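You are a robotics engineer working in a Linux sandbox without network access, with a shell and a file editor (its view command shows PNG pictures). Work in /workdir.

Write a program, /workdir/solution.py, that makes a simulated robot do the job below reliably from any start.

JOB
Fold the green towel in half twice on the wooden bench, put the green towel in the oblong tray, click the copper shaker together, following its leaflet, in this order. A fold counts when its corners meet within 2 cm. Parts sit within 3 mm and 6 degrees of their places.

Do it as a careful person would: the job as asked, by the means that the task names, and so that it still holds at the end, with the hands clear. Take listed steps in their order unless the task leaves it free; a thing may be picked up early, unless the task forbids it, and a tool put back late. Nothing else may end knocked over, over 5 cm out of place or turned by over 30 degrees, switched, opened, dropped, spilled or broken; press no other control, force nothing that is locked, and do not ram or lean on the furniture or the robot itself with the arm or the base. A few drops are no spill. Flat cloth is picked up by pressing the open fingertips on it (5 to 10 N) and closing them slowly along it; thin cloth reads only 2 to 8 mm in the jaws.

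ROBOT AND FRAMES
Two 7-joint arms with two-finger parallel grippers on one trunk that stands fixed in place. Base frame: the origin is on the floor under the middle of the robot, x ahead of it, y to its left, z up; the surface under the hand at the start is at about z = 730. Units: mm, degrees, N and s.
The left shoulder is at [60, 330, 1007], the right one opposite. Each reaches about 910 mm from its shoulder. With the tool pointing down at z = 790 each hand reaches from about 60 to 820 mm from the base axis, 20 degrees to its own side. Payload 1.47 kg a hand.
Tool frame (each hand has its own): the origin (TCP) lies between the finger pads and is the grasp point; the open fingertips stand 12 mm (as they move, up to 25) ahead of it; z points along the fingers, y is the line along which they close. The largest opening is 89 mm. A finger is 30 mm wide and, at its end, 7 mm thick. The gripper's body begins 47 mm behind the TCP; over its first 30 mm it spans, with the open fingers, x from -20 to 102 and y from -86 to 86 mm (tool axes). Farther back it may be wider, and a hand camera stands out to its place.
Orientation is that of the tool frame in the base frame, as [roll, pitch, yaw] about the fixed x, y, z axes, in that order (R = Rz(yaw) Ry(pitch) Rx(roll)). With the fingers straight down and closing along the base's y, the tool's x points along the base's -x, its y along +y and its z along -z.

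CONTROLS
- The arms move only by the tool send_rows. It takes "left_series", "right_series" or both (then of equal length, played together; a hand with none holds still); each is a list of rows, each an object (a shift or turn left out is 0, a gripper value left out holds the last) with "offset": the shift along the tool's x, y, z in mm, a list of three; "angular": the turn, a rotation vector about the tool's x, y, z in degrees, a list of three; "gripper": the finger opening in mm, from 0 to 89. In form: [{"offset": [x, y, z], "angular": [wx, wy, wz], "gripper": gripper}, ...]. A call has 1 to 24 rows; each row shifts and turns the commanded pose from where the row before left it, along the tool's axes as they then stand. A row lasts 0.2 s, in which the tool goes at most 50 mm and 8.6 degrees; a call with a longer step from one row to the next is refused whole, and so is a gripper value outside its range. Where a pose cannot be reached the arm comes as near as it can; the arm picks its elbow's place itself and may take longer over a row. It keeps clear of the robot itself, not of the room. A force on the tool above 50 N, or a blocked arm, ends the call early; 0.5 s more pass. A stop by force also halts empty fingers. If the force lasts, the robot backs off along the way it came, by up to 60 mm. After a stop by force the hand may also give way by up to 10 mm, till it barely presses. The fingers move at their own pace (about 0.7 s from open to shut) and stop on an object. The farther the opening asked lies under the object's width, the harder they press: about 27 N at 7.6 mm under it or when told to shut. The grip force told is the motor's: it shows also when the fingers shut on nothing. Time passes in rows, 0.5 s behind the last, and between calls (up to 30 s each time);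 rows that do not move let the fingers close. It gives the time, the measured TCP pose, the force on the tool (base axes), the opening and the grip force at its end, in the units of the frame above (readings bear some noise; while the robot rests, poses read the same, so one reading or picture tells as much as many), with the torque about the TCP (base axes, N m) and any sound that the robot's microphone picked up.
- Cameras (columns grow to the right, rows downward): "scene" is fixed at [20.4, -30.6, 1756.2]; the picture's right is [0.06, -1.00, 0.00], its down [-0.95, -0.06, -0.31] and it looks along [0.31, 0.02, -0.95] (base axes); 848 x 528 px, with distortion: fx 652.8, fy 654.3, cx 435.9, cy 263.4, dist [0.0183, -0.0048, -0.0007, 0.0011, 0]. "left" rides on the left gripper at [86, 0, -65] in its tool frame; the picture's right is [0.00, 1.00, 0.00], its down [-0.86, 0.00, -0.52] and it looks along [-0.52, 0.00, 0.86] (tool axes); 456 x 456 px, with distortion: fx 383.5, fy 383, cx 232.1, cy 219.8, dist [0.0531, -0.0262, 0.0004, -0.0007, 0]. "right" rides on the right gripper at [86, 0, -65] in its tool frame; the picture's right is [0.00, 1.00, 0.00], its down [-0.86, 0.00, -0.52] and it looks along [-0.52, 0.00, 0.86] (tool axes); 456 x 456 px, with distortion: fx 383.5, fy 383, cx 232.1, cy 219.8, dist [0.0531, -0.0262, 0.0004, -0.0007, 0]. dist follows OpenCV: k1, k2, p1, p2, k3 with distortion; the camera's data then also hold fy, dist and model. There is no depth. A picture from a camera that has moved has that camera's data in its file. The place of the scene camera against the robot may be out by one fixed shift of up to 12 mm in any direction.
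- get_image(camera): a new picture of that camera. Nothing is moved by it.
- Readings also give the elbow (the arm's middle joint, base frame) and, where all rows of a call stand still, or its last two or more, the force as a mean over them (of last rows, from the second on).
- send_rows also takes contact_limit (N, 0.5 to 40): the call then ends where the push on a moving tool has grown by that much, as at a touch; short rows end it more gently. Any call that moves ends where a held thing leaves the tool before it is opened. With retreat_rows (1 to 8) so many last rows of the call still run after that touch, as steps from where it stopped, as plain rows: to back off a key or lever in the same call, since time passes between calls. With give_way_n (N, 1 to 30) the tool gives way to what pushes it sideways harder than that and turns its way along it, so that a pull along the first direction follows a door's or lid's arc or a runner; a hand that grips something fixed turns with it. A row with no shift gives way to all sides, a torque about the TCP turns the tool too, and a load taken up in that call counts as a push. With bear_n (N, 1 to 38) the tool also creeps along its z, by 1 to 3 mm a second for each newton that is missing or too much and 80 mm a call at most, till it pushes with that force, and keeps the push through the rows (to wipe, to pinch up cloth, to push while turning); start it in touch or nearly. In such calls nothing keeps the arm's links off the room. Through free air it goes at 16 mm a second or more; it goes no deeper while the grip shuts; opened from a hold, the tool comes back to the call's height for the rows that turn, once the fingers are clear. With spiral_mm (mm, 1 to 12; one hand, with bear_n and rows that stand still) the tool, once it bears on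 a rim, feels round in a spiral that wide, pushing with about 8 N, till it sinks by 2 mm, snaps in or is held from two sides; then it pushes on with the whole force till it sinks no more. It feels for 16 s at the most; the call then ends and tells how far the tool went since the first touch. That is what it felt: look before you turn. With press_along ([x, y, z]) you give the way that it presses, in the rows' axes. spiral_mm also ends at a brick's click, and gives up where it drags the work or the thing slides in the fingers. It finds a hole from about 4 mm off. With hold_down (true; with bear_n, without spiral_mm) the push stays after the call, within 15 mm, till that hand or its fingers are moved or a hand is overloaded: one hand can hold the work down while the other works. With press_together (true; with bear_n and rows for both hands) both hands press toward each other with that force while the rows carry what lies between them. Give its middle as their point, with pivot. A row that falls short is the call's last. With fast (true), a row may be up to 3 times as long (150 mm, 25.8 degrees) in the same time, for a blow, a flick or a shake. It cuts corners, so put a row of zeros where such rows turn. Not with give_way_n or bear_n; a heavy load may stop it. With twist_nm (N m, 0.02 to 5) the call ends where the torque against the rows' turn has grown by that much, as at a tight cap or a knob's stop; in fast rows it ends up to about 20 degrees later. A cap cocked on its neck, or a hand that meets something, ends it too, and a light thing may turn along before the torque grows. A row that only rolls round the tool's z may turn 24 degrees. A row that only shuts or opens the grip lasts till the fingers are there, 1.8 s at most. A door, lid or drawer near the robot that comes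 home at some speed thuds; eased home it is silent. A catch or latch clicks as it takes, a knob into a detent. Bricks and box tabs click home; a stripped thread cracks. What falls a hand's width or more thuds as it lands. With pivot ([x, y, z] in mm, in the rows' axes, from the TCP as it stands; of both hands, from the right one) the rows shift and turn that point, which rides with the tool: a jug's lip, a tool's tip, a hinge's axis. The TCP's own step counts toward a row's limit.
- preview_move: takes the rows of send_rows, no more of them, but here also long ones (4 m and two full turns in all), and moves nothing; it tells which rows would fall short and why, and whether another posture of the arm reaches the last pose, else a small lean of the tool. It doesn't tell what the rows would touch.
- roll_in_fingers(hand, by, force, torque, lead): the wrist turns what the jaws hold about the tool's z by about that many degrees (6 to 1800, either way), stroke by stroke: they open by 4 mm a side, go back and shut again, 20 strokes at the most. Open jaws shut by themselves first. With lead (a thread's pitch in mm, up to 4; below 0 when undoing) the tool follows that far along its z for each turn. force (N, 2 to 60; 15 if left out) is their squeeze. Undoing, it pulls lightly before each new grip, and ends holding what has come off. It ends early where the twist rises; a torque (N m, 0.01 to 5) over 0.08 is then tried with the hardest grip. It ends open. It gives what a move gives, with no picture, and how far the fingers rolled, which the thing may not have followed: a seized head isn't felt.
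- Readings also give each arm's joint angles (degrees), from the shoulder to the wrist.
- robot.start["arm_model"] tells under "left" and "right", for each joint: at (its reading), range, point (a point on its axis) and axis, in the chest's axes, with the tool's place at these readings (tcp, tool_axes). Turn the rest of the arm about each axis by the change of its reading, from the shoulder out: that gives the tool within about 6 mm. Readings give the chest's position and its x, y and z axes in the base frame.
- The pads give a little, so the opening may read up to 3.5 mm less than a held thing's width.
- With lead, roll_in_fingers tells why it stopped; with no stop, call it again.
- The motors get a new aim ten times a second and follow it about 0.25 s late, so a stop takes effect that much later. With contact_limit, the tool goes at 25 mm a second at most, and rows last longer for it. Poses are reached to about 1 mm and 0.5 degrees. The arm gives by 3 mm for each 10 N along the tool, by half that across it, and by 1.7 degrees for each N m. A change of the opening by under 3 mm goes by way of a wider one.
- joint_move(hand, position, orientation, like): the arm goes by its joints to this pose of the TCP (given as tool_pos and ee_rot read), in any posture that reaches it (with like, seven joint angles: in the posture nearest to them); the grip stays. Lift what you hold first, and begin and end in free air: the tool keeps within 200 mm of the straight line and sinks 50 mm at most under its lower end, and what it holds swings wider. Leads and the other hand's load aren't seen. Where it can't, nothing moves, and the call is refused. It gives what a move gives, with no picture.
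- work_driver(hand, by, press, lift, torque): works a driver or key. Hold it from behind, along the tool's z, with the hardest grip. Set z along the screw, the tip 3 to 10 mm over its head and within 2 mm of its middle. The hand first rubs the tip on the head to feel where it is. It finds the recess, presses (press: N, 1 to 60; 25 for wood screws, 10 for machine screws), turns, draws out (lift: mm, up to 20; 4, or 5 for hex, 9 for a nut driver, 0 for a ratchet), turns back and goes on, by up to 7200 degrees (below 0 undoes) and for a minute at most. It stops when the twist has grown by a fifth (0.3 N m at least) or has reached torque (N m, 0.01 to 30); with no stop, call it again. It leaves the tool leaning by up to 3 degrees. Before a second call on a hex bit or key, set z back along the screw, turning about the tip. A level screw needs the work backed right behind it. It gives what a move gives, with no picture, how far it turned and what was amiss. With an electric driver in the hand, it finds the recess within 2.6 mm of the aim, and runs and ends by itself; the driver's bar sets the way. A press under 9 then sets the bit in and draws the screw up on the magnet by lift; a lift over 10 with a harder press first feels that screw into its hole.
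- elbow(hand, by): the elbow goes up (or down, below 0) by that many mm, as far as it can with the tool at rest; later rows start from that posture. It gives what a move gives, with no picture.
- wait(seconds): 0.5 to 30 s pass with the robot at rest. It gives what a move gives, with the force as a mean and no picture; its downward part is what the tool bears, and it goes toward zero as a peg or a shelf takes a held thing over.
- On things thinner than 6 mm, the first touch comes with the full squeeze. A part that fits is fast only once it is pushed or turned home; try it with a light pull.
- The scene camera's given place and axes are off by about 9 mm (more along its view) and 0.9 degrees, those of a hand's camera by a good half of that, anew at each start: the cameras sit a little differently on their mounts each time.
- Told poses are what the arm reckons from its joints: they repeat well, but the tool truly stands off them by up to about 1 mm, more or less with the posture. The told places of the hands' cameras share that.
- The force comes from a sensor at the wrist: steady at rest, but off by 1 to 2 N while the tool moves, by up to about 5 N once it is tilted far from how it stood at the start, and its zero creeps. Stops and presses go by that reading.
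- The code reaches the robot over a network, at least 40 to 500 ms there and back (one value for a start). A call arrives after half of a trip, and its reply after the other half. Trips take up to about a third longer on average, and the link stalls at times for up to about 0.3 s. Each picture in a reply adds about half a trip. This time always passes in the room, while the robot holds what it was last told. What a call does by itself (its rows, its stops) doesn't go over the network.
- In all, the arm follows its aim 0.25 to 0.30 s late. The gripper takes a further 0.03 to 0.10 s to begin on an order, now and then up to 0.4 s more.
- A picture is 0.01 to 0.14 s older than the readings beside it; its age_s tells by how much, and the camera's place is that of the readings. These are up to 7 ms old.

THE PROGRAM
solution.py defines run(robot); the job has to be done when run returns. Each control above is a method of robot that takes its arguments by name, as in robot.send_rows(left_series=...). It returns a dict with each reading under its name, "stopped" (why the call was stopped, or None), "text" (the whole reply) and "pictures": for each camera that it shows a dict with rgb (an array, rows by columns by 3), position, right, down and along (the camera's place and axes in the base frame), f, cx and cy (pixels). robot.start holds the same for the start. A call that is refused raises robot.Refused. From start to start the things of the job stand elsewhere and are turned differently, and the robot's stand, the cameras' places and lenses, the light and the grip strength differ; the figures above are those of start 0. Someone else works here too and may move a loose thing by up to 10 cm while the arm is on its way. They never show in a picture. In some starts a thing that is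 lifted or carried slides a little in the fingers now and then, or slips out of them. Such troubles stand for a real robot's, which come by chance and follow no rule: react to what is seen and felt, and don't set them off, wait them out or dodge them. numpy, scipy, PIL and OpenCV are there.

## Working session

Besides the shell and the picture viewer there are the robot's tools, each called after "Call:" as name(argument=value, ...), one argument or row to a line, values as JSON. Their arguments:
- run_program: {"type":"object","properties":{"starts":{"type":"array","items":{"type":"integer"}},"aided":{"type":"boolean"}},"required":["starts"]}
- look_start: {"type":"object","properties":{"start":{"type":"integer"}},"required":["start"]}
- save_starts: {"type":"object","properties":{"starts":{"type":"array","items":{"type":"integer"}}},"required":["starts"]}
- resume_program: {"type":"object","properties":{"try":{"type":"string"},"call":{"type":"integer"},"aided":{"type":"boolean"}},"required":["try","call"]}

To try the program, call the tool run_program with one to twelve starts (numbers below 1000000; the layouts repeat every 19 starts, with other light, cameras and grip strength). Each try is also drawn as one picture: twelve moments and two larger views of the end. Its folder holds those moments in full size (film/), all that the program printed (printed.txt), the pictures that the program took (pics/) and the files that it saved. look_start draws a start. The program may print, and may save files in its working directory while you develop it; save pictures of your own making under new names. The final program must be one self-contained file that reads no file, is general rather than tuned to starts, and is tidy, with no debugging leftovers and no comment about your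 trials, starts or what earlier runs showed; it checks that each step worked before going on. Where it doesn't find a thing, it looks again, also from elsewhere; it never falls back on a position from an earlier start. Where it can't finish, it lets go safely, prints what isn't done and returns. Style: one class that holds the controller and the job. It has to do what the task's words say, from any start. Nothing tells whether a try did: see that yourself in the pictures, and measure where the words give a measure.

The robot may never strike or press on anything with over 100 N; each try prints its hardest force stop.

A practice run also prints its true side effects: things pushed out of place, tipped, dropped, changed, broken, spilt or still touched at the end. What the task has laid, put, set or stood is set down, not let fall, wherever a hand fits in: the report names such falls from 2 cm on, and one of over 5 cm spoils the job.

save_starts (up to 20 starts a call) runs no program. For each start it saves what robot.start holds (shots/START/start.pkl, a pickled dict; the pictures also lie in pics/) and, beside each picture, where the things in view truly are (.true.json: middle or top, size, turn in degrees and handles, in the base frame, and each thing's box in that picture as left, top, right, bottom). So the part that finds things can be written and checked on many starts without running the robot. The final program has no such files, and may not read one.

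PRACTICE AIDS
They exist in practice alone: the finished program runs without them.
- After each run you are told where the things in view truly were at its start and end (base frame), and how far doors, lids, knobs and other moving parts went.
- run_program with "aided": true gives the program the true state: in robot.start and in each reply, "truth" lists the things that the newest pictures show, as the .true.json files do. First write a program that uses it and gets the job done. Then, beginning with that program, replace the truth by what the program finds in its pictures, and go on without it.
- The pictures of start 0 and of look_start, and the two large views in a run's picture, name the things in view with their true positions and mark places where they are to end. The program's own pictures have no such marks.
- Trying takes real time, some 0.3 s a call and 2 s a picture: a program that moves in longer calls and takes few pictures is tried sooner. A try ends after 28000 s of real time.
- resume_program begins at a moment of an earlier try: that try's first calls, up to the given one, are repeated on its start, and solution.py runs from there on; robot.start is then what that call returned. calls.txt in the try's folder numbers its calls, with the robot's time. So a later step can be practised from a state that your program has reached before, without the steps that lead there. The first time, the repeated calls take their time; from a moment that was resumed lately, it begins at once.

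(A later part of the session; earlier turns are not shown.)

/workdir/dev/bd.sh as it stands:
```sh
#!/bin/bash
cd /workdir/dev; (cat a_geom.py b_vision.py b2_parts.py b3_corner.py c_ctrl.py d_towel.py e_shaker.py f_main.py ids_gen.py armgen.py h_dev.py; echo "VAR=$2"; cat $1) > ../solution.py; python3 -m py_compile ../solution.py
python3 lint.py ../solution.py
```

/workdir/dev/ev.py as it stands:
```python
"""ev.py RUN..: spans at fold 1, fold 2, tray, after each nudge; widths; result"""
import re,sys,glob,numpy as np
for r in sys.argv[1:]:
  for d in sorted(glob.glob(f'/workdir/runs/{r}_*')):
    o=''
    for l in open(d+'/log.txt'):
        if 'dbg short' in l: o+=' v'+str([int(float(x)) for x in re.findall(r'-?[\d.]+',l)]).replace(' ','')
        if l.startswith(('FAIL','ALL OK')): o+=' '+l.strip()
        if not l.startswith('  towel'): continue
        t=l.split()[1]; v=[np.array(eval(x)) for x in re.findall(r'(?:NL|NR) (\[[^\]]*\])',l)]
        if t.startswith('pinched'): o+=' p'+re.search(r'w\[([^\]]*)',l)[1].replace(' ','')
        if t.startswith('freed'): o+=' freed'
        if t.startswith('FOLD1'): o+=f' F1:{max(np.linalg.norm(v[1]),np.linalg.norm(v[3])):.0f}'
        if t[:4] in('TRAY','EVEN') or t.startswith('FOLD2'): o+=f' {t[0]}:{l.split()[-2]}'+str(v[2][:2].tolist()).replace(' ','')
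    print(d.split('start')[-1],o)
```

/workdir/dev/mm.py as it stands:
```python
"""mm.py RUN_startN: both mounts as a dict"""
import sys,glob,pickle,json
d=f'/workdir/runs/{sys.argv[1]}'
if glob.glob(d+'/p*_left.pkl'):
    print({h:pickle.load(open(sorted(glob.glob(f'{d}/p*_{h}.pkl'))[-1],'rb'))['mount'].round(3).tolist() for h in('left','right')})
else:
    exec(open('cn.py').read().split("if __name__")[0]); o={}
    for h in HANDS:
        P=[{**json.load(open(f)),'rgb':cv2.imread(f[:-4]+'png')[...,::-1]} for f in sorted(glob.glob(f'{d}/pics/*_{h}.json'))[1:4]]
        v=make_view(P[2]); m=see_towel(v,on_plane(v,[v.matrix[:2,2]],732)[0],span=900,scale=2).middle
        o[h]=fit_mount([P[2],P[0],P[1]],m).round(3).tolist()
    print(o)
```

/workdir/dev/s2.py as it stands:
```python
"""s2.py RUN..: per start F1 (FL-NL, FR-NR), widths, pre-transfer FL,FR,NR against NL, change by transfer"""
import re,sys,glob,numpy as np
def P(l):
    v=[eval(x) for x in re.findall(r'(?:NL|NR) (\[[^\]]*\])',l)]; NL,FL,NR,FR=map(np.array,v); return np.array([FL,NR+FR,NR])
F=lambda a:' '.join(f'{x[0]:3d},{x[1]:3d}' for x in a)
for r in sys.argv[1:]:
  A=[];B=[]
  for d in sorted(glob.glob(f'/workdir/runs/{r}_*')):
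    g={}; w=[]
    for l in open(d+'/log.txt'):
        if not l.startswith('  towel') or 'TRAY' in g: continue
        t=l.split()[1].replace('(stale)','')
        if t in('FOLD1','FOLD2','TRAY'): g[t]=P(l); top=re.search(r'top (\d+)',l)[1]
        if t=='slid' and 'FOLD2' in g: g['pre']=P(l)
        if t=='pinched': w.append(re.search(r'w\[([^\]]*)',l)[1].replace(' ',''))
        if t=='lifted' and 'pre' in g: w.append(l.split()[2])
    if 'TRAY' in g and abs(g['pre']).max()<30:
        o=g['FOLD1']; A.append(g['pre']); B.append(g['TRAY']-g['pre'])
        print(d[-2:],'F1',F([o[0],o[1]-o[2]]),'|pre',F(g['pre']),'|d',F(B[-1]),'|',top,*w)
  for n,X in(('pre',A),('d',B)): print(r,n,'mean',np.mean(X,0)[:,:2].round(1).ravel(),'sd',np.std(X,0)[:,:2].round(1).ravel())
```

```bash
cd /workdir/dev; ls; cat d_towel.py
```

```text
a_geom.py
armgen.py
b2_parts.py
b3_corner.py
b3_corner_084.py
b_vision.py
bd.sh
c_ctrl.py
cn.py
core0.py
crop.py
d_towel.py
d_towel_035.py
d_towel_051.py
d_towel_057.py
d_towel_062.py
d_towel_084.py
d_towel_old.py
devmix.py
dr.py
e1.py
e10.py
e2.py
e3.py
e4.py
e5.py
e6.py
e7.py
e8.py
e9.py
e_shaker.py
e_shaker_old.py
ed.py
ev.py
f1.py
f1a.py
f2.py
f2a.npy
f2a.py
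f2s.py
f3.py
f3s.py
f4.py
f5.py
f_main.py
final_062.py
flat.b64
g1.py
g10.py
g11.py
g12.py
g13.py
g14.py
g15.py
g16.py
g17.py
g18.py
g19.py
g2.py
g3.py
g4.py
g5.py
g6.py
g7.py
g8.py
g9.py
g_run.py
h_dev.py
ids.py
ids_gen.py
last.sh
lg.sh
lib0.py
lint.py
lp.sh
m1.py
mk.sh
mkfinal.py
ml.py
mm.py
mock.py
mont.py
obj.py
off.py
pc.py
pp.py
pv.py
r2.sh
rs.sh
s2.py
sm.sh
sq.py
st.py
t1.py
t10.py
t11.py
t12.py
t13.py
t14.py
t15.py
t2.py
t3.py
t4.py
t5.py
t6.py
t7.py
t8.py
t9.py
tl.sh
tr.py
tw.sh
vis0.py
ws.sh
x6.py

    # ------------------------------------------------------------ finding the towel and the tray

    def find_towel(self):
        """The towel's rough middle, from the scene camera or else from a hand's."""
        towel = see_towel(self.look("scene"), (550, 0), span=1400, scale=3.0)
        for hand in HANDS:
            if towel is None:
                spot = self.shoulder[hand] + [450.0, -SIDE[hand] * 130.0]
                towel = see_towel(make_view(self.view_from_above(hand, spot, 490)), spot, span=900, scale=2.0)
                self.park(hand)
        if towel is None:
            raise RuntimeError("the towel is not seen")
        return towel.middle

    def calibrate(self, hand, middle):
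        """Find how the hand camera sits on its mount, from three views of the flat towel."""
        out = self.azimuth(hand, middle)
        for turn in (110, 90, 125):
            pictures = [self.view_from_above(hand, middle, 360, out + way * turn, 20.0) for way in (-1, 1)]
            mount = fit_mount([self.view_from_above(hand, middle - [60.0, 0.0], 490, 0.0, 5.0)] + pictures, middle)
            if mount is not None:
                self.mount[hand] = mount
                return
        raise RuntimeError(f"the {hand} camera's views of the towel do not agree")

    def survey_towel(self, hand, middle, layers):
        """Measure the whole towel from above, aiming so far short of it that the fingers hide no corner."""
        height, short = {1: (490.0, 83.0), 2: (490.0, 40.0), 4: (340.0, 27.0)}[layers]
        for _ in range(4):
            view = make_view(self.view_from_above(hand, middle - [short, 0.0], height), self.mount[hand])
            towel = see_towel(view, middle, BENCH_Z + layers * LAYER)
            if towel and towel.whole and towel.middle[0] > middle[0] - 15 * layers:
                return towel
            middle, height = towel.middle if towel else self.find_towel(), min(height + 80, 520.0)
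        raise RuntimeError("the towel is not seen whole")

    def find_tray(self, around):
        for shift in ((-30, 0), (60, 120), (60, -120), (-100, 250)):
            spot = np.asarray(around) + shift
            self.tray = see_tray(make_view(self.view_from_above("left", spot, 450), self.mount["left"]), spot)
            if self.tray:
                self.note_tray(self.tray)
                return self.tray
        raise RuntimeError("the tray is not seen")

    def sight_corner(self, camera, guess, way):
        """The towel's corner that points along `way`, as that camera now sees it close to `guess`."""
        towel = see_towel(self.look(camera), guess, span=200)
        close = towel.outline[np.linalg.norm((towel.outline - guess) * [1, 3], axis=1) < 50] if towel else []
        return close[np.argmax(close @ way)] if len(close) else guess

    def stayed_behind(self, spot):
        """Whether the scene camera still sees cloth at this spot. From low on the left the lifted end hides it."""
        view = self.look("scene")
        hidden = view.position[1] - spot[1] > 0.7 * (view.position[2] - BENCH_Z)
        towel = None if hidden else see_towel(view, spot, span=200)
        DBG("rest", 999 if towel is None else np.linalg.norm(towel.outline - spot, axis=1).min())
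        return towel is not None and np.linalg.norm(towel.outline - spot, axis=1).min() < 25

    # ------------------------------------------------------------ handling cloth

    def touch(self, poses, opening, force, floor=BENCH_Z):
        """Lower the fingertips onto the cloth at these poses and bear on it."""
        low = floor + tips(opening) + 9
        ready = self.move({hand: [(pose(p, low + above, p[3], p[4:]), opening) for above in (50, 12, 0)]
                           for hand, p in poses.items()}, step=35)
        return ready and self.move({hand: [(self.where(hand), opening)] * 9 for hand in poses}, bear_n=force)

    def pinch(self, edges, depth, force, tilt, floor=BENCH_Z):
        """Gather `depth` of cloth from an edge into the jaws: one finger pins it, the other sweeps it in.

        `edges` gives for each hand the point on the edge, the way out from the towel and the heading.
        """
        opening = depth + 6.0
        back = depth - opening / 2 - tips(opening) * np.sin(np.radians(tilt))
        poses = {hand: pose(point - outward * back, 0, heading, lean(bearing(-outward), tilt))
                 for hand, (point, outward, heading) in edges.items()}
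        if not self.touch(poses, opening, force, floor):
            return False
        widths = np.append(np.linspace(opening, 0, int(opening / 5) + 3)[1:], [0, 0])
        self.move({hand: [(shifted(self.where(hand), edges[hand][1] * (w - opening) / 2,
                                   0.8 * (tips(max(w, 19)) - tips(opening))), w)
                          for w in widths] for hand in edges}, bear_n=force)
        self.note(f"pinched w{[self.width(hand) for hand in edges]}")
        return all(self.width(hand) > 1.0 for hand in edges)

    def peel(self, starts, ends, height, low, parts):
        """Peel the held edge back and carry it along these parts of an arch that ends `low` above the bench."""
        return self.move({hand: [(pose(start[:2] + (ends[hand] - start[:2]) * part,
                                       BENCH_Z + 6 + tips(0) + height * np.sin(np.pi * part) + (low - 6) * part,
                                       start[3]), 0.0) for part in parts] for hand, start in starts.items()}, step=25)

    def lay(self, ends, onward, low):
        """Lower the held edge to `low` at `ends` and let go, the trailing finger standing still."""
        down = {hand: pose(end, low + tips(0), self.where(hand)[3]) for hand, end in ends.items()}
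        self.move({hand: [(p, 0.0)] for hand, p in down.items()}, step=8)
        self.note("down")
        self.move({hand: [(shifted(p, onward * opening / 2, up), opening)
                          for opening, up in ((11, 0), (22, 0), (33, 0), (44, 0), (44, 15), (44, 60))]
                   for hand, p in down.items()}, step=15)
        self.note("opened")

    def spread(self, strokes, length, floor=BENCH_Z):
        """Smooth `length` of cloth out: one finger pins it, the other strokes lightly away from that one.

        `strokes` gives for each hand the stroke's end, its way and the heading.
        """
        tilt, force = 3.0, 6.0
        poses = {hand: pose(end - onward * length, 0, heading, lean(bearing(onward), tilt))
                 for hand, (end, onward, heading) in strokes.items()}
        if self.touch(poses, 4.0, force, floor):
            widths = np.append(np.linspace(4, length, int(length / 5))[1:], [length] * 2)
            self.move({hand: [(shifted(self.where(hand), strokes[hand][1] * (w - 4) / 2,
                                       tips(w) - tips(4) + np.radians(tilt) * (w - 4) / 2), w)
                              for w in widths] for hand in strokes}, bear_n=force)
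        self.rise(strokes, 80)

    def slide(self, ways, turn=0.0, opening=70.0, force=5.0, floor=BENCH_Z):
        """Press the open fingers on the towel, slide it and then turn it; `ways` gives each hand's start and shift."""
        starts = {hand: start for hand, (start, _) in ways.items()}
        self.rise(starts, 140)
        if (all([self.swing(hand, pose(p, BENCH_Z + 180, p[3])) for hand, p in starts.items()])
                and self.touch(starts, opening, force, floor + 5)):
            for turned in sorted({0.0, turn}, key=abs):
                self.move({hand: [(pose(p[:2] + shift, self.where(hand)[2], p[3] + turned), None)]
                           for hand, (p, shift) in ways.items()}, step=10, turn=7.6, bear_n=force)
        self.rise(starts)
        self.note(f"slid {[np.round(w[1]).tolist() for w in ways.values()]}".replace("[","(").replace("]",")"))

    def shift_corners(self, towel, end, left, right):
        """Bear on the wide towel close to its far (end 1) or near (-1) corners and shift these as given."""
        self.slide({hand: (pose(corner(towel, end, side) - 70 * (end * towel.ahead + side * towel.left), 0,
                                bearing(-side * towel.left)), shift)
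                    for hand, side, shift in (("right", -1, right), ("left", 1, left))})

    # ------------------------------------------------------------ the towel's steps

    def draw_near(self, towel, bench_edge):
        """Slide the flat towel, if need be, so that its far edge is in reach and it is clear of leaflet and tray."""
        too_far = max(distance(corner(towel, 1, side) - 55 * side * towel.left, self.shoulder[hand]) - REACH
                      for hand, side in SIDE.items())
        too_close = 50 - cKDTree(towel.outline).query(self.leaflet)[0].min(initial=1000.0)
        pull = max(min(max(too_far, too_close), towel.outline[:, 0].min() - bench_edge - 15), 0.0)
        gap = off_tray(self.tray, towel.outline).min()
        shift = -pull * towel.ahead - (17 - gap if gap < 8 else 0.0) * self.tray.left
        DBG("pull", too_far, too_close, gap, shift)
        if np.linalg.norm(shift) < 9:
            return towel
        self.shift_corners(towel, -1, shift, shift)
        self.park("left")
        return self.survey_towel("right", towel.middle + shift, 1)

    def pull_tray_off(self, towel, caught):
        """Hold the towel down close to where it is caught, pull the tray off it by the rim and set the tray back."""
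        tray, heading = self.tray, bearing(self.tray.ahead)
        spots = [caught - inset * tray.left for inset in range(60, 380, 10)]
        spot = next((spot for spot in spots if distance(spot, self.shoulder["right"]) < REACH - 35), spots[-1])
        along = np.clip((caught - tray.middle) @ tray.ahead, -98.0, 98.0)
        rim = pose(tray.middle + along * tray.ahead + (TRAY_SIZE[1] / 2 - 2) * tray.left,
                   TRAY_FLOOR_Z + 4 + tips(19), heading)
        self.swing("right", pose(spot, BENCH_Z + 180, heading))
        self.swing("left", shifted(rim, z=150))
        if (self.move({"left": [(shifted(rim, z=up), 44.0) for up in (60, 20, 0)] + [(rim, 0.0)] * 3}, step=25)
                and self.touch({"right": pose(spot, 0, heading)}, 0.0, 10.0)):
            self.move({"right": [(self.where("right"), None)] * 8}, bear_n=36, hold_down=True)
            hardest = 0.0
            for gone in range(8, 73, 4):
                moved = self.move({"left": [(shifted(rim, gone * tray.left), 0.0)]})
                pull = -tray.left @ self.state["left_force"][:2]
                hardest = max(hardest, pull)
                self.note(f"tug {gone} {pull:.1f} {self.state['right_force']}")
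                if not moved or pull < hardest / 4 - 2 or pull > 40:
                    break
            self.move({"left": [(shifted(rim, min(gone, 22) * tray.left), 0.0)]}, step=8)
        self.grip(["left"], 44.0)
        self.rise(HANDS)

    def free_towel(self, towel):
        """Make sure that the towel's edge has not stayed caught at the tray; gives the towel as it then lies."""
        for _ in range(3):
            gaps = off_tray(self.tray, towel.outline)
            DBG("free", gaps.min())
            if gaps.min() > 6:
                return towel
            self.pull_tray_off(towel, towel.outline[np.argmin(gaps)])
            self.note("freed")
            self.park("right")
            self.find_tray(self.tray.middle)
            self.park("left")
            towel = self.survey_towel("right", towel.middle, 1)
        raise RuntimeError("the towel does not come free of the tray")

    def flatten(self, towel):
        """Draw the far corners apart if the edge between them lies in wrinkles; gives the towel as it then lies."""
        for _ in range(2):
            slack = towel.sides[2] - distance(corner(towel, 1, 1), corner(towel, 1, -1))
            DBG("slack", slack)
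            if slack > 10:
                self.shift_corners(towel, 1, np.zeros(2), -slack * towel.left)
                self.park("left")
                towel = self.survey_towel("right", towel.middle, 1)
        return towel

    def first_fold(self, towel, creased):
        """Bring the far edge onto the near one with both hands; gives the folded towel.

        A creased towel is held closer to its corners, which would else follow the crease.
        """
        depth, usual = 38.0, 28 if creased else 55
        for inset, thinnest, thickest in ((usual, 2.0, 6.0), (usual - 7, 2.0, 6.0), (usual + 7, 1.0, 9.0)):
            edges = {hand: (edge_point(towel, corner(towel, 1, side) - side * inset * towel.left, towel.ahead),
                            towel.ahead, bearing(-side * towel.left)) for hand, side in (("right", -1), ("left", 1))}
            for hand, (point, _, heading) in edges.items():
                self.swing(hand, pose(point - 70 * towel.ahead, BENCH_Z + 250, heading))
            if self.pinch(edges, depth, 7.0, 0.0) and all(thinnest < self.width(hand) < thickest for hand in HANDS):
                break
            self.lay({hand: self.where(hand) for hand in HANDS}, towel.ahead, BENCH_Z + 8)
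            self.rise(HANDS)
            self.park("left")
            towel = self.survey_towel("right", towel.middle, 1)
        else:
            raise RuntimeError("the towel's far edge does not come into the jaws")

        # The upper layer is laid a little long on the left: drooping over the lower one, it keeps that from creeping.
        near = {hand: corner(towel, -1, side) for hand, side in SIDE.items()}
        holds = {hand: (3 - side * inset) * towel.left
                 + ((corner(towel, 1, side) - edges[hand][0]) @ towel.ahead + depth - 3 - 2.5 * side) * towel.ahead
                 for hand, side in SIDE.items()}
        self.peel({hand: self.where(hand) for hand in HANDS},
                  {hand: near[hand] + holds[hand] + 10 * towel.ahead for hand in HANDS}, 60, 50, ARCH)
        self.note("over")
        near = {hand: self.sight_corner(hand, near[hand], side * towel.left - towel.ahead)
                for hand, side in SIDE.items()}
        self.lay({hand: near[hand] + holds[hand] for hand in HANDS}, -towel.ahead, BENCH_Z + 8)
        self.spread({hand: (near[hand] - 40 * side * towel.left + 2 * towel.ahead, -towel.ahead, edges[hand][2])
                     for hand, side in SIDE.items()}, 80)
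        self.note("FOLD1")
        self.rise(HANDS)
        self.park("right")
        strip = self.survey_towel("left", towel.middle - towel.sides[0] / 4 * towel.ahead, 2)
        DBG("sides", towel.sides, strip.sides)
        if np.abs(strip.sides * [2, 2, 1] - towel.sides).max() > FOLD_SLACK:
            raise RuntimeError("the corners of the first fold do not meet")
        return strip

    def make_room(self, towel, bench_edge):
        """Slide the once folded towel, if need be, so that it is on the bench with room for a hand at both ends."""
        hold = pose(corner(towel, -1, -1) + 66 * towel.ahead + 17 * towel.left, BENCH_Z + tips(46),
                    bearing(towel.ahead))
        points, outline = self.obstacles(PARTS[0]), cKDTree(towel.outline)

        def merit(shift):
            gaps = [10, room(shifted(hold, shift), 48, points)]
            gaps += [outline.query(self.places[part.name] - shift)[0] - part.size / 2 + 4
                     for part in PARTS if part.name in self.places]
            from_tray = off_tray(self.tray, towel.outline + shift).min()
            from_edge = towel.outline[:, 0].min() + shift[0] - bench_edge
            return 3 * min(gaps) + min(4 * from_tray, from_tray, 16) + min(from_edge, 3) - np.linalg.norm(shift) / 5

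        best = max((np.array([x, y], float) for x in range(0, 91, 10) for y in range(-30, 51, 5)), key=merit)
        DBG("room", best, merit(best), merit(np.zeros(2)))
        if merit(best) < merit(np.zeros(2)) + 4:
            return towel
        self.park("left")
        self.shift_corners(towel, -1, best, best)
        self.park("right")
        return self.survey_towel("left", towel.middle + best, 2)

    def second_fold(self, towel):
        """Bring the right end onto the left one; gives the folded towel."""
        hand = min(HANDS, key=lambda h: distance(corner(towel, -1, -SIDE[h]), self.shoulder[h]))
        if hand == "right":
            self.park("left")
            towel = self.survey_towel(hand, towel.middle, 2)
        sides = towel.sides
        for depth, lane, tilt, thickest in END_PINCHES:
            right, heading = -towel.left, bearing(towel.ahead)
            near, free = corner(towel, -1, 1), corner(towel, -1, -1)
            point = edge_point(towel, free + lane * towel.ahead, right)
            # The cloth in the jaws unrolls short, and the drag into the tray will draw it toward the first fold.
            end = edge_point(towel, near + 22 * towel.ahead, towel.left) + (lane - 26) * towel.ahead
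            end += (depth - 11.5) * right
            self.swing(hand, pose(point - 20 * right, BENCH_Z + 200, heading))
            held = self.pinch({hand: (point, right, heading)}, depth, 8.0, tilt) and 2.8 < self.width(hand) < thickest
            arch = ({hand: self.where(hand)}, {hand: end + 20 * right}, 95, 40)
            if held:
                tip = self.sight_corner("scene", free, right - towel.ahead)
                self.peel(*arch, ARCH[:4])
                self.note("lifted")
                if not self.stayed_behind(tip):
                    break
            self.lay(arch[0], right, BENCH_Z + 10)
            towel = self.survey_towel(hand, towel.middle, 2)
        else:
            raise RuntimeError("the two layers of the towel's end do not come into the jaws")

        self.peel(*arch, ARCH[4:])
        self.lay({hand: end}, towel.left, BENCH_Z + 14)
        for along in (lane, 25, 125):
            self.spread({hand: (near + along * towel.ahead + 6 * right, towel.left, heading)}, 84, BENCH_Z + 5)
        self.note("FOLD2")
        self.park("right")
        folded = self.survey_towel("left", towel.middle + sides[2] / 4 * towel.left, 4)
        DBG("sides", sides * [1, 1, 0.5], folded.sides)
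        if np.abs(folded.sides * [1, 1, 2] - sides).max() > FOLD_SLACK:
            raise RuntimeError("the corners of the second fold do not meet")
        return folded

    def lay_in_tray(self, towel):
        """Turn the towel's long fold toward the tray and draw it in over the rim by that fold; gives the towel."""
        tray = self.find_tray(self.tray.middle)
        place = tray.middle - 290 * tray.left
        turn = 90 + bearing(tray.ahead) - bearing(towel.ahead)
        out = self.azimuth("left", (place + towel.middle) / 2)
        self.slide({"left": (pose(towel.middle, 0, out - turn / 2), place - towel.middle)}, turn)
        towel = self.survey_towel("left", place, 4)
        if towel.sides[0] < towel.sides[2]:
            raise RuntimeError("the towel has not turned to fit the tray")
        # A deep pinch toward the open end keeps the layers together.
        for depth, lane in (self.V.get('tr', (68, -29)), (74, -35), (74, -15), (62, -27)):
            point = edge_point(towel, towel.middle + lane * towel.ahead, towel.left)
            width = (point - edge_point(towel, point, -towel.left)) @ towel.left
            floor = TRAY_FLOOR_Z if off_tray(tray, point) < 0 else BENCH_Z
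            self.swing("left", pose(point - 40 * towel.left, BENCH_Z + 170, bearing(towel.ahead)))
            held = self.pinch({"left": (point, towel.left, bearing(towel.ahead))}, depth, 10.0, 2.0, floor)
            # The hand turns against the skewed pull.
            heading = bearing(tray.ahead) - 0.67 * lane
            lifted = pose(self.where("left"), BENCH_Z + 54 + tips(0), heading)
            end = lifted[:2]
            held = held and self.move({"left": [(lifted, 0.0)]}, step=10)
            self.note(f"lifted w{self.width('left')}")
            if held and self.width("left") > 3.8:
                end, floor = tray.middle + lane * tray.ahead + (width / 2 - depth + 18) * tray.left, TRAY_FLOOR_Z
                self.move({"left": [(shifted(lifted, end - 30 * tray.left - lifted[:2]), 0.0)]}, step=10)
            self.lay({"left": end}, tray.left, floor + 9)
            self.note("TRAY")
            towel = self.survey_towel("left", end - 30 * tray.left, 4)
            tray = self.find_tray(tray.middle)
            DBG("inside", off_tray(tray, towel.outline).max(), towel.sides)
            if off_tray(tray, towel.outline).max() < 12:
                return towel
        raise RuntimeError("the towel does not lie inside the tray")

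    def even_up(self, towel, flat):
        """Stroke the upper layers back over the lowest one, if the rim has held that back, till the corners meet."""
        for allowed in (18.0, 19.0, 20.0, np.inf):
            top, way = see_top_corner(towel, flat, TRAY_FLOOR_Z + 5 * LAYER)
            DBG("short", way)
            if np.linalg.norm(way) < allowed or -way @ towel.left < 9:
                break
            start = pose(top + 52 * towel.ahead + 28 * towel.left, 0, bearing(towel.left))
            shift = 0.9 * (way @ towel.left + 4) * towel.left
            self.slide({"left": (start, shift)}, opening=10.0, force=4.0, floor=TRAY_FLOOR_Z)
            self.note("EVEN")
            towel = self.survey_towel("left", towel.middle, 4)
        if np.linalg.norm(way) > FOLD_SLACK + 4:
            raise RuntimeError("the towel's corners no longer meet")
```

Call:
resume_program(
  try="086_start35",
  call=60,
  aided=true,
)

```text
start 35: the program ran to its end; ended at 229 s after 43 calls; force stops 0; side effects: none; picture: runs/089_start35/film.png
truly, at the start (base frame, mm): green towel middle [505.0, 129.0, 731.0], its own corners [[663.0, 344.0, 731.0], [362.0, 347.0, 731.0], [354.0, -76.0, 731.0], [654.0, -79.0, 732.0]], 100% lying open; wooden bench top [599.0, -151.0, 730.0], turned 90.0 degrees; tray top [550.0, 450.0, 734.0], turned -90.0 degrees; shaker boot middle [472.0, -175.0, 739.0], turned 39.0 degrees; shaker tin middle [456.0, -278.0, 774.0], turned 164.0 degrees; strainer middle [360.0, -131.0, 737.0], turned -27.0 degrees; shaker dome middle [626.0, -163.0, 751.0], turned 150.0 degrees; shaker cap middle [634.0, -247.0, 739.0], turned -128.0 degrees; brandy middle [662.0, -330.0, 739.0], turned -90.0 degrees; blue box left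 front ear middle [594.0, -404.0, 731.0], turned to -0.0 degrees (shut 90.0, open 0.0); blue box inner wall middle [478.0, -351.0, 731.0], turned to 0.0 degrees (shut 90.0, open 0.0); blue box wall top middle [478.0, -378.0, 731.0], turned to -0.0 degrees (shut 90.0, open 0.0); curacao middle [662.0, -435.0, 739.0], turned -90.0 degrees; blue box front wall middle [478.0, -406.0, 731.0], turned to -0.0 degrees (shut 90.0, open 0.0); blue box left side middle [594.0, -516.0, 731.0], turned to 0.0 degrees (shut 90.0, open 0.0); blue box middle [478.0, -516.0, 731.0], turned 180.0 degrees
truly, at the end (base frame, mm): green towel middle [432.0, 235.0, 734.0], its own corners [[368.0, 339.0, 733.0], [369.0, 332.0, 731.0], [374.0, 342.0, 742.0], [366.0, 352.0, 734.0]], 28% lying open; wooden bench top [599.0, -151.0, 730.0], turned 90.0 degrees; tray top [551.0, 455.0, 734.0], turned -91.0 degrees; shaker boot middle [472.0, -175.0, 739.0], turned 39.0 degrees; shaker tin middle [456.0, -278.0, 774.0], turned 164.0 degrees; strainer middle [360.0, -131.0, 737.0], turned -27.0 degrees; shaker dome middle [626.0, -163.0, 751.0], turned 150.0 degrees; shaker cap middle [634.0, -247.0, 739.0], turned -128.0 degrees; blue box right side middle [362.0, -516.0, 731.0], turned to 0.0 degrees (shut 90.0, open 0.0); blue box right front ear middle [362.0, -404.0, 731.0], turned to -0.0 degrees (shut 90.0, open 0.0); blue box right back ear middle [363.0, -627.0, 731.0], turned to 0.0 degrees (shut 90.0, open 0.0); blue box middle [478.0, -516.0, 731.0], turned 180.0 degrees; blue box front wall middle [478.0, -406.0, 731.0], turned to -0.0 degrees (shut 90.0, open 0.0); oblong tray middle [551.0, 455.0, 740.0], turned -91.0 degrees; blue box wall top middle [478.0, -378.0, 731.0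], turned to -0.0 degrees (shut 90.0, open 0.0); blue box inner wall middle [478.0, -351.0, 731.0], turned to 0.0 degrees (shut 90.0, open 0.0)
truly, parts that move: blue box left front ear turns from 90 (shut) to 0 (open) degrees: -0 at the start, -0 to -0 on the way, -0 at the end; blue box inner wall turns from 90 (shut) to 0 (open) degrees: 0 at the start, 0 to 0 on the way, 0 at the end; blue box wall top turns from 90 (shut) to 0 (open) degrees: -0 at the start, -0 to -0 on the way, -0 at the end; blue box front wall turns from 90 (shut) to 0 (open) degrees: -0 at the start, -0 to -0 on the way, -0 at the end; blue box left side turns from 90 (shut) to 0 (open) degrees: 0 at the start, 0 to 0 on the way, 0 at the end; blue box right side turns from 90 (shut) to 0 (open) degrees: 0 at the start, 0 to 0 on the way, 0 at the end; blue box right front ear turns from 90 (shut) to 0 (open) degrees: -0 at the start, -0 to -0 on the way, -0 at the end; blue box right back ear turns from 90 (shut) to 0 (open) degrees: 0 at the start, 0 to 0 on the way, 0 at the end
```

```bash
cd /workdir/dev; cat g19.py; cat r2.sh; cat ../runs/089_start35/printed.txt | tail -30; ls ../runs/089_start35/
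```

```text
def run(robot):
    s=Dev(robot); V=s.V=VAR; s.mount.update({h:np.array(m) for h,m in V['M'].items()}); s.look('left')
    import base64; d=pickle.loads(base64.b64decode(V['flat'])); d['cam']['rgb']=cv2.imdecode(d['png'],1)[...,::-1]
    flat=see_towel(make_view(d['cam'],s.mount['right']),d['mid'])
    try:
        s.find_tray(d['mid']+np.array([0,330.]))
        t=s.survey_towel('left',d['mid']-np.array([75,0.]),2); s.note('FOLD1')
        s.even_up(s.lay_in_tray(s.second_fold(t)),flat); print('ALL OK')
    except RuntimeError as e: print('FAIL',e)
#!/bin/bash
# r2.sh TRY "k=v": summary of last run, then build g19 (resume before fold 2) and print the call
cd /workdir/dev; r=$(ls ../runs | tail -1 | cut -c1-3); python3 ev.py $r; python3 s2.py $r 2>/dev/null | head -1 | cut -c1-110
[ -z "$1" ] && exit
python3 - $1 <<'P'
import sys,pickle,cv2,base64,numpy as np
d='/workdir/runs/'+sys.argv[1]; t=open(d+'/log.txt').read()
pic=[l.split()[2] for l in t[:t.index('[pinch<first')].split('\n') if 'PIC' in l and 'survey' in l][-1]; k=pickle.load(open(f'{d}/{pic}.pkl','rb'))
open('flat.b64','w').write("VAR['flat']='"+base64.b64encode(pickle.dumps(dict(cam=k['cam'],mid=np.array(k['truth']['green towel']['centre'][:2]),png=cv2.imencode('.jpg',cv2.imread(f'{d}/{pic}.png'),[1,97])[1]))).decode()+"'\n")
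P
./bd.sh "flat.b64 g19.py" "dict(M=$(python3 mm.py $1),$2)"
calls.txt
film
film.png
log.txt
p001_left.pkl
p001_left.png
p002_left.pkl
p002_left.png
p003_left.pkl
p003_left.png
p004_left.pkl
p004_left.png
p005_scene.pkl
p005_scene.png
p006_scene.pkl
p006_scene.png
p007_left.pkl
p007_left.png
pics
printed.txt
solution.py
```

```bash
cd /workdir/dev; cat a_geom.py | head -80
```

```text
"""Fold the towel twice, lay it in the tray and click the shaker together.

Lengths are in mm and angles in degrees, in the robot's base frame. A pose is the vector
[x, y, z, heading, tilt x, tilt y]: the heading is the way the hand camera stands out, and the
tilt is a rotation vector that leans the fingers away from straight down.
"""
from collections import namedtuple
from types import SimpleNamespace

import cv2
import numpy as np
from scipy.optimize import least_squares
from scipy.spatial import cKDTree
from scipy.spatial.transform import Rotation

HANDS = ("left", "right")
SIDE = {"left": 1, "right": -1}
OTHER = {"left": "right", "right": "left"}
BENCH_Z = 730.0
LAYER = 1.5
CLOTH_Z = BENCH_Z + LAYER
REACH = 718.0
OPEN = 89.0
CLEAR = 185.0
CAMERA_PLACE = np.array([86.0, 0.0, -65.0])
CAMERA_SLANT = 31.2
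HAND_BOXES = [[(-22, -86, -120), (22, 86, -42)], [(0, -32, -110), (104, 32, -47)], [(-46, -46, -300), (46, 46, -80)]]
RAISE = 72.0
MOUNT_SPREAD = np.array([5.0, 5.0, 8.0, 0.5, 0.5, 0.5])
FOLD_SLACK = 22.0
ARCH = np.linspace(0.0, 1.0, 16)
# The pinches tried in turn on the end of the once folded towel: depth, lane, tilt, greatest thickness in the jaws.
END_PINCHES = ((43, 66, 0.5, 9.3), (43, 72, 0.5, 9.3), (40, 60, 0.5, 14), (47, 66, 2.0, 14))
TRAY_SIZE = np.array([268.0, 203.0])
TRAY_CORNER = 14.0
TRAY_FLOOR_Z = BENCH_Z + 4.0
TRAY_RIM_Z = BENCH_Z + 20.0

# The shaker's parts in the leaflet's order. rings: radius and height of the circles that make the outline;
# lip: those of its sharpest edge, across which the colour `mix` rises outward; seat: the foot's height in
# the finished shaker; hold: how far above the foot the fingertips end; rests: the tilts at which it can lie
# with another outline than upright; marked: whether its top has dark marks, if only they tell it from its foot.
Part = namedtuple("Part", "name colour size rings lip mix seat hold snaps rests marked", defaults=(False, (), None))
PARTS = (
    Part("boot", "black", 58, rings=[(29, 0), (29, 18)], lip=[(29, 0), (29, 18)], mix=(1, 1, 1),
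         seat=0.0, hold=4.0),
    Part("tin", "copper", 58, rings=[(22.5, 0), (29, 88)], lip=[(27.5, 88)], mix=(1, 0, 0),
         seat=4.0, hold=60.0, rests=(86, 180)),
    Part("strainer", "pale", 58, rings=[(25, 0), (29, 13.5)], lip=[(29, 13)], mix=(1, 0, -1),
         seat=80.0, hold=7.0, marked=True),
    Part("dome", "copper", 63, rings=[(31.5, 0), (31, 12), (25, 25), (14, 43)], lip=[(11.5, 43)], mix=(1, 0, -1),
         seat=81.5, hold=2.5, snaps=True, rests=(118, 180)),
    Part("cap", "copper", 34, rings=[(17, 0), (16.5, 19)], lip=[(17, 0), (16.5, 18)], mix=(0, 1, 1),
         seat=113.0, hold=5.0, snaps=True, rests=(91,), marked=False),
)


# ---------------------------------------------------------------- geometry

def wrap(angle, period=360.0):
    return (angle + period / 2) % period - period / 2


def bearing(v):
    return float(np.degrees(np.arctan2(v[1], v[0])))


def direction(angle):
    return np.array([np.cos(np.radians(angle)), np.sin(np.radians(angle))])


def across(v):
    return np.array([-v[1], v[0]])


def unit(v):
    return np.asarray(v, float) / np.linalg.norm(v)


def distance(a, b):
```

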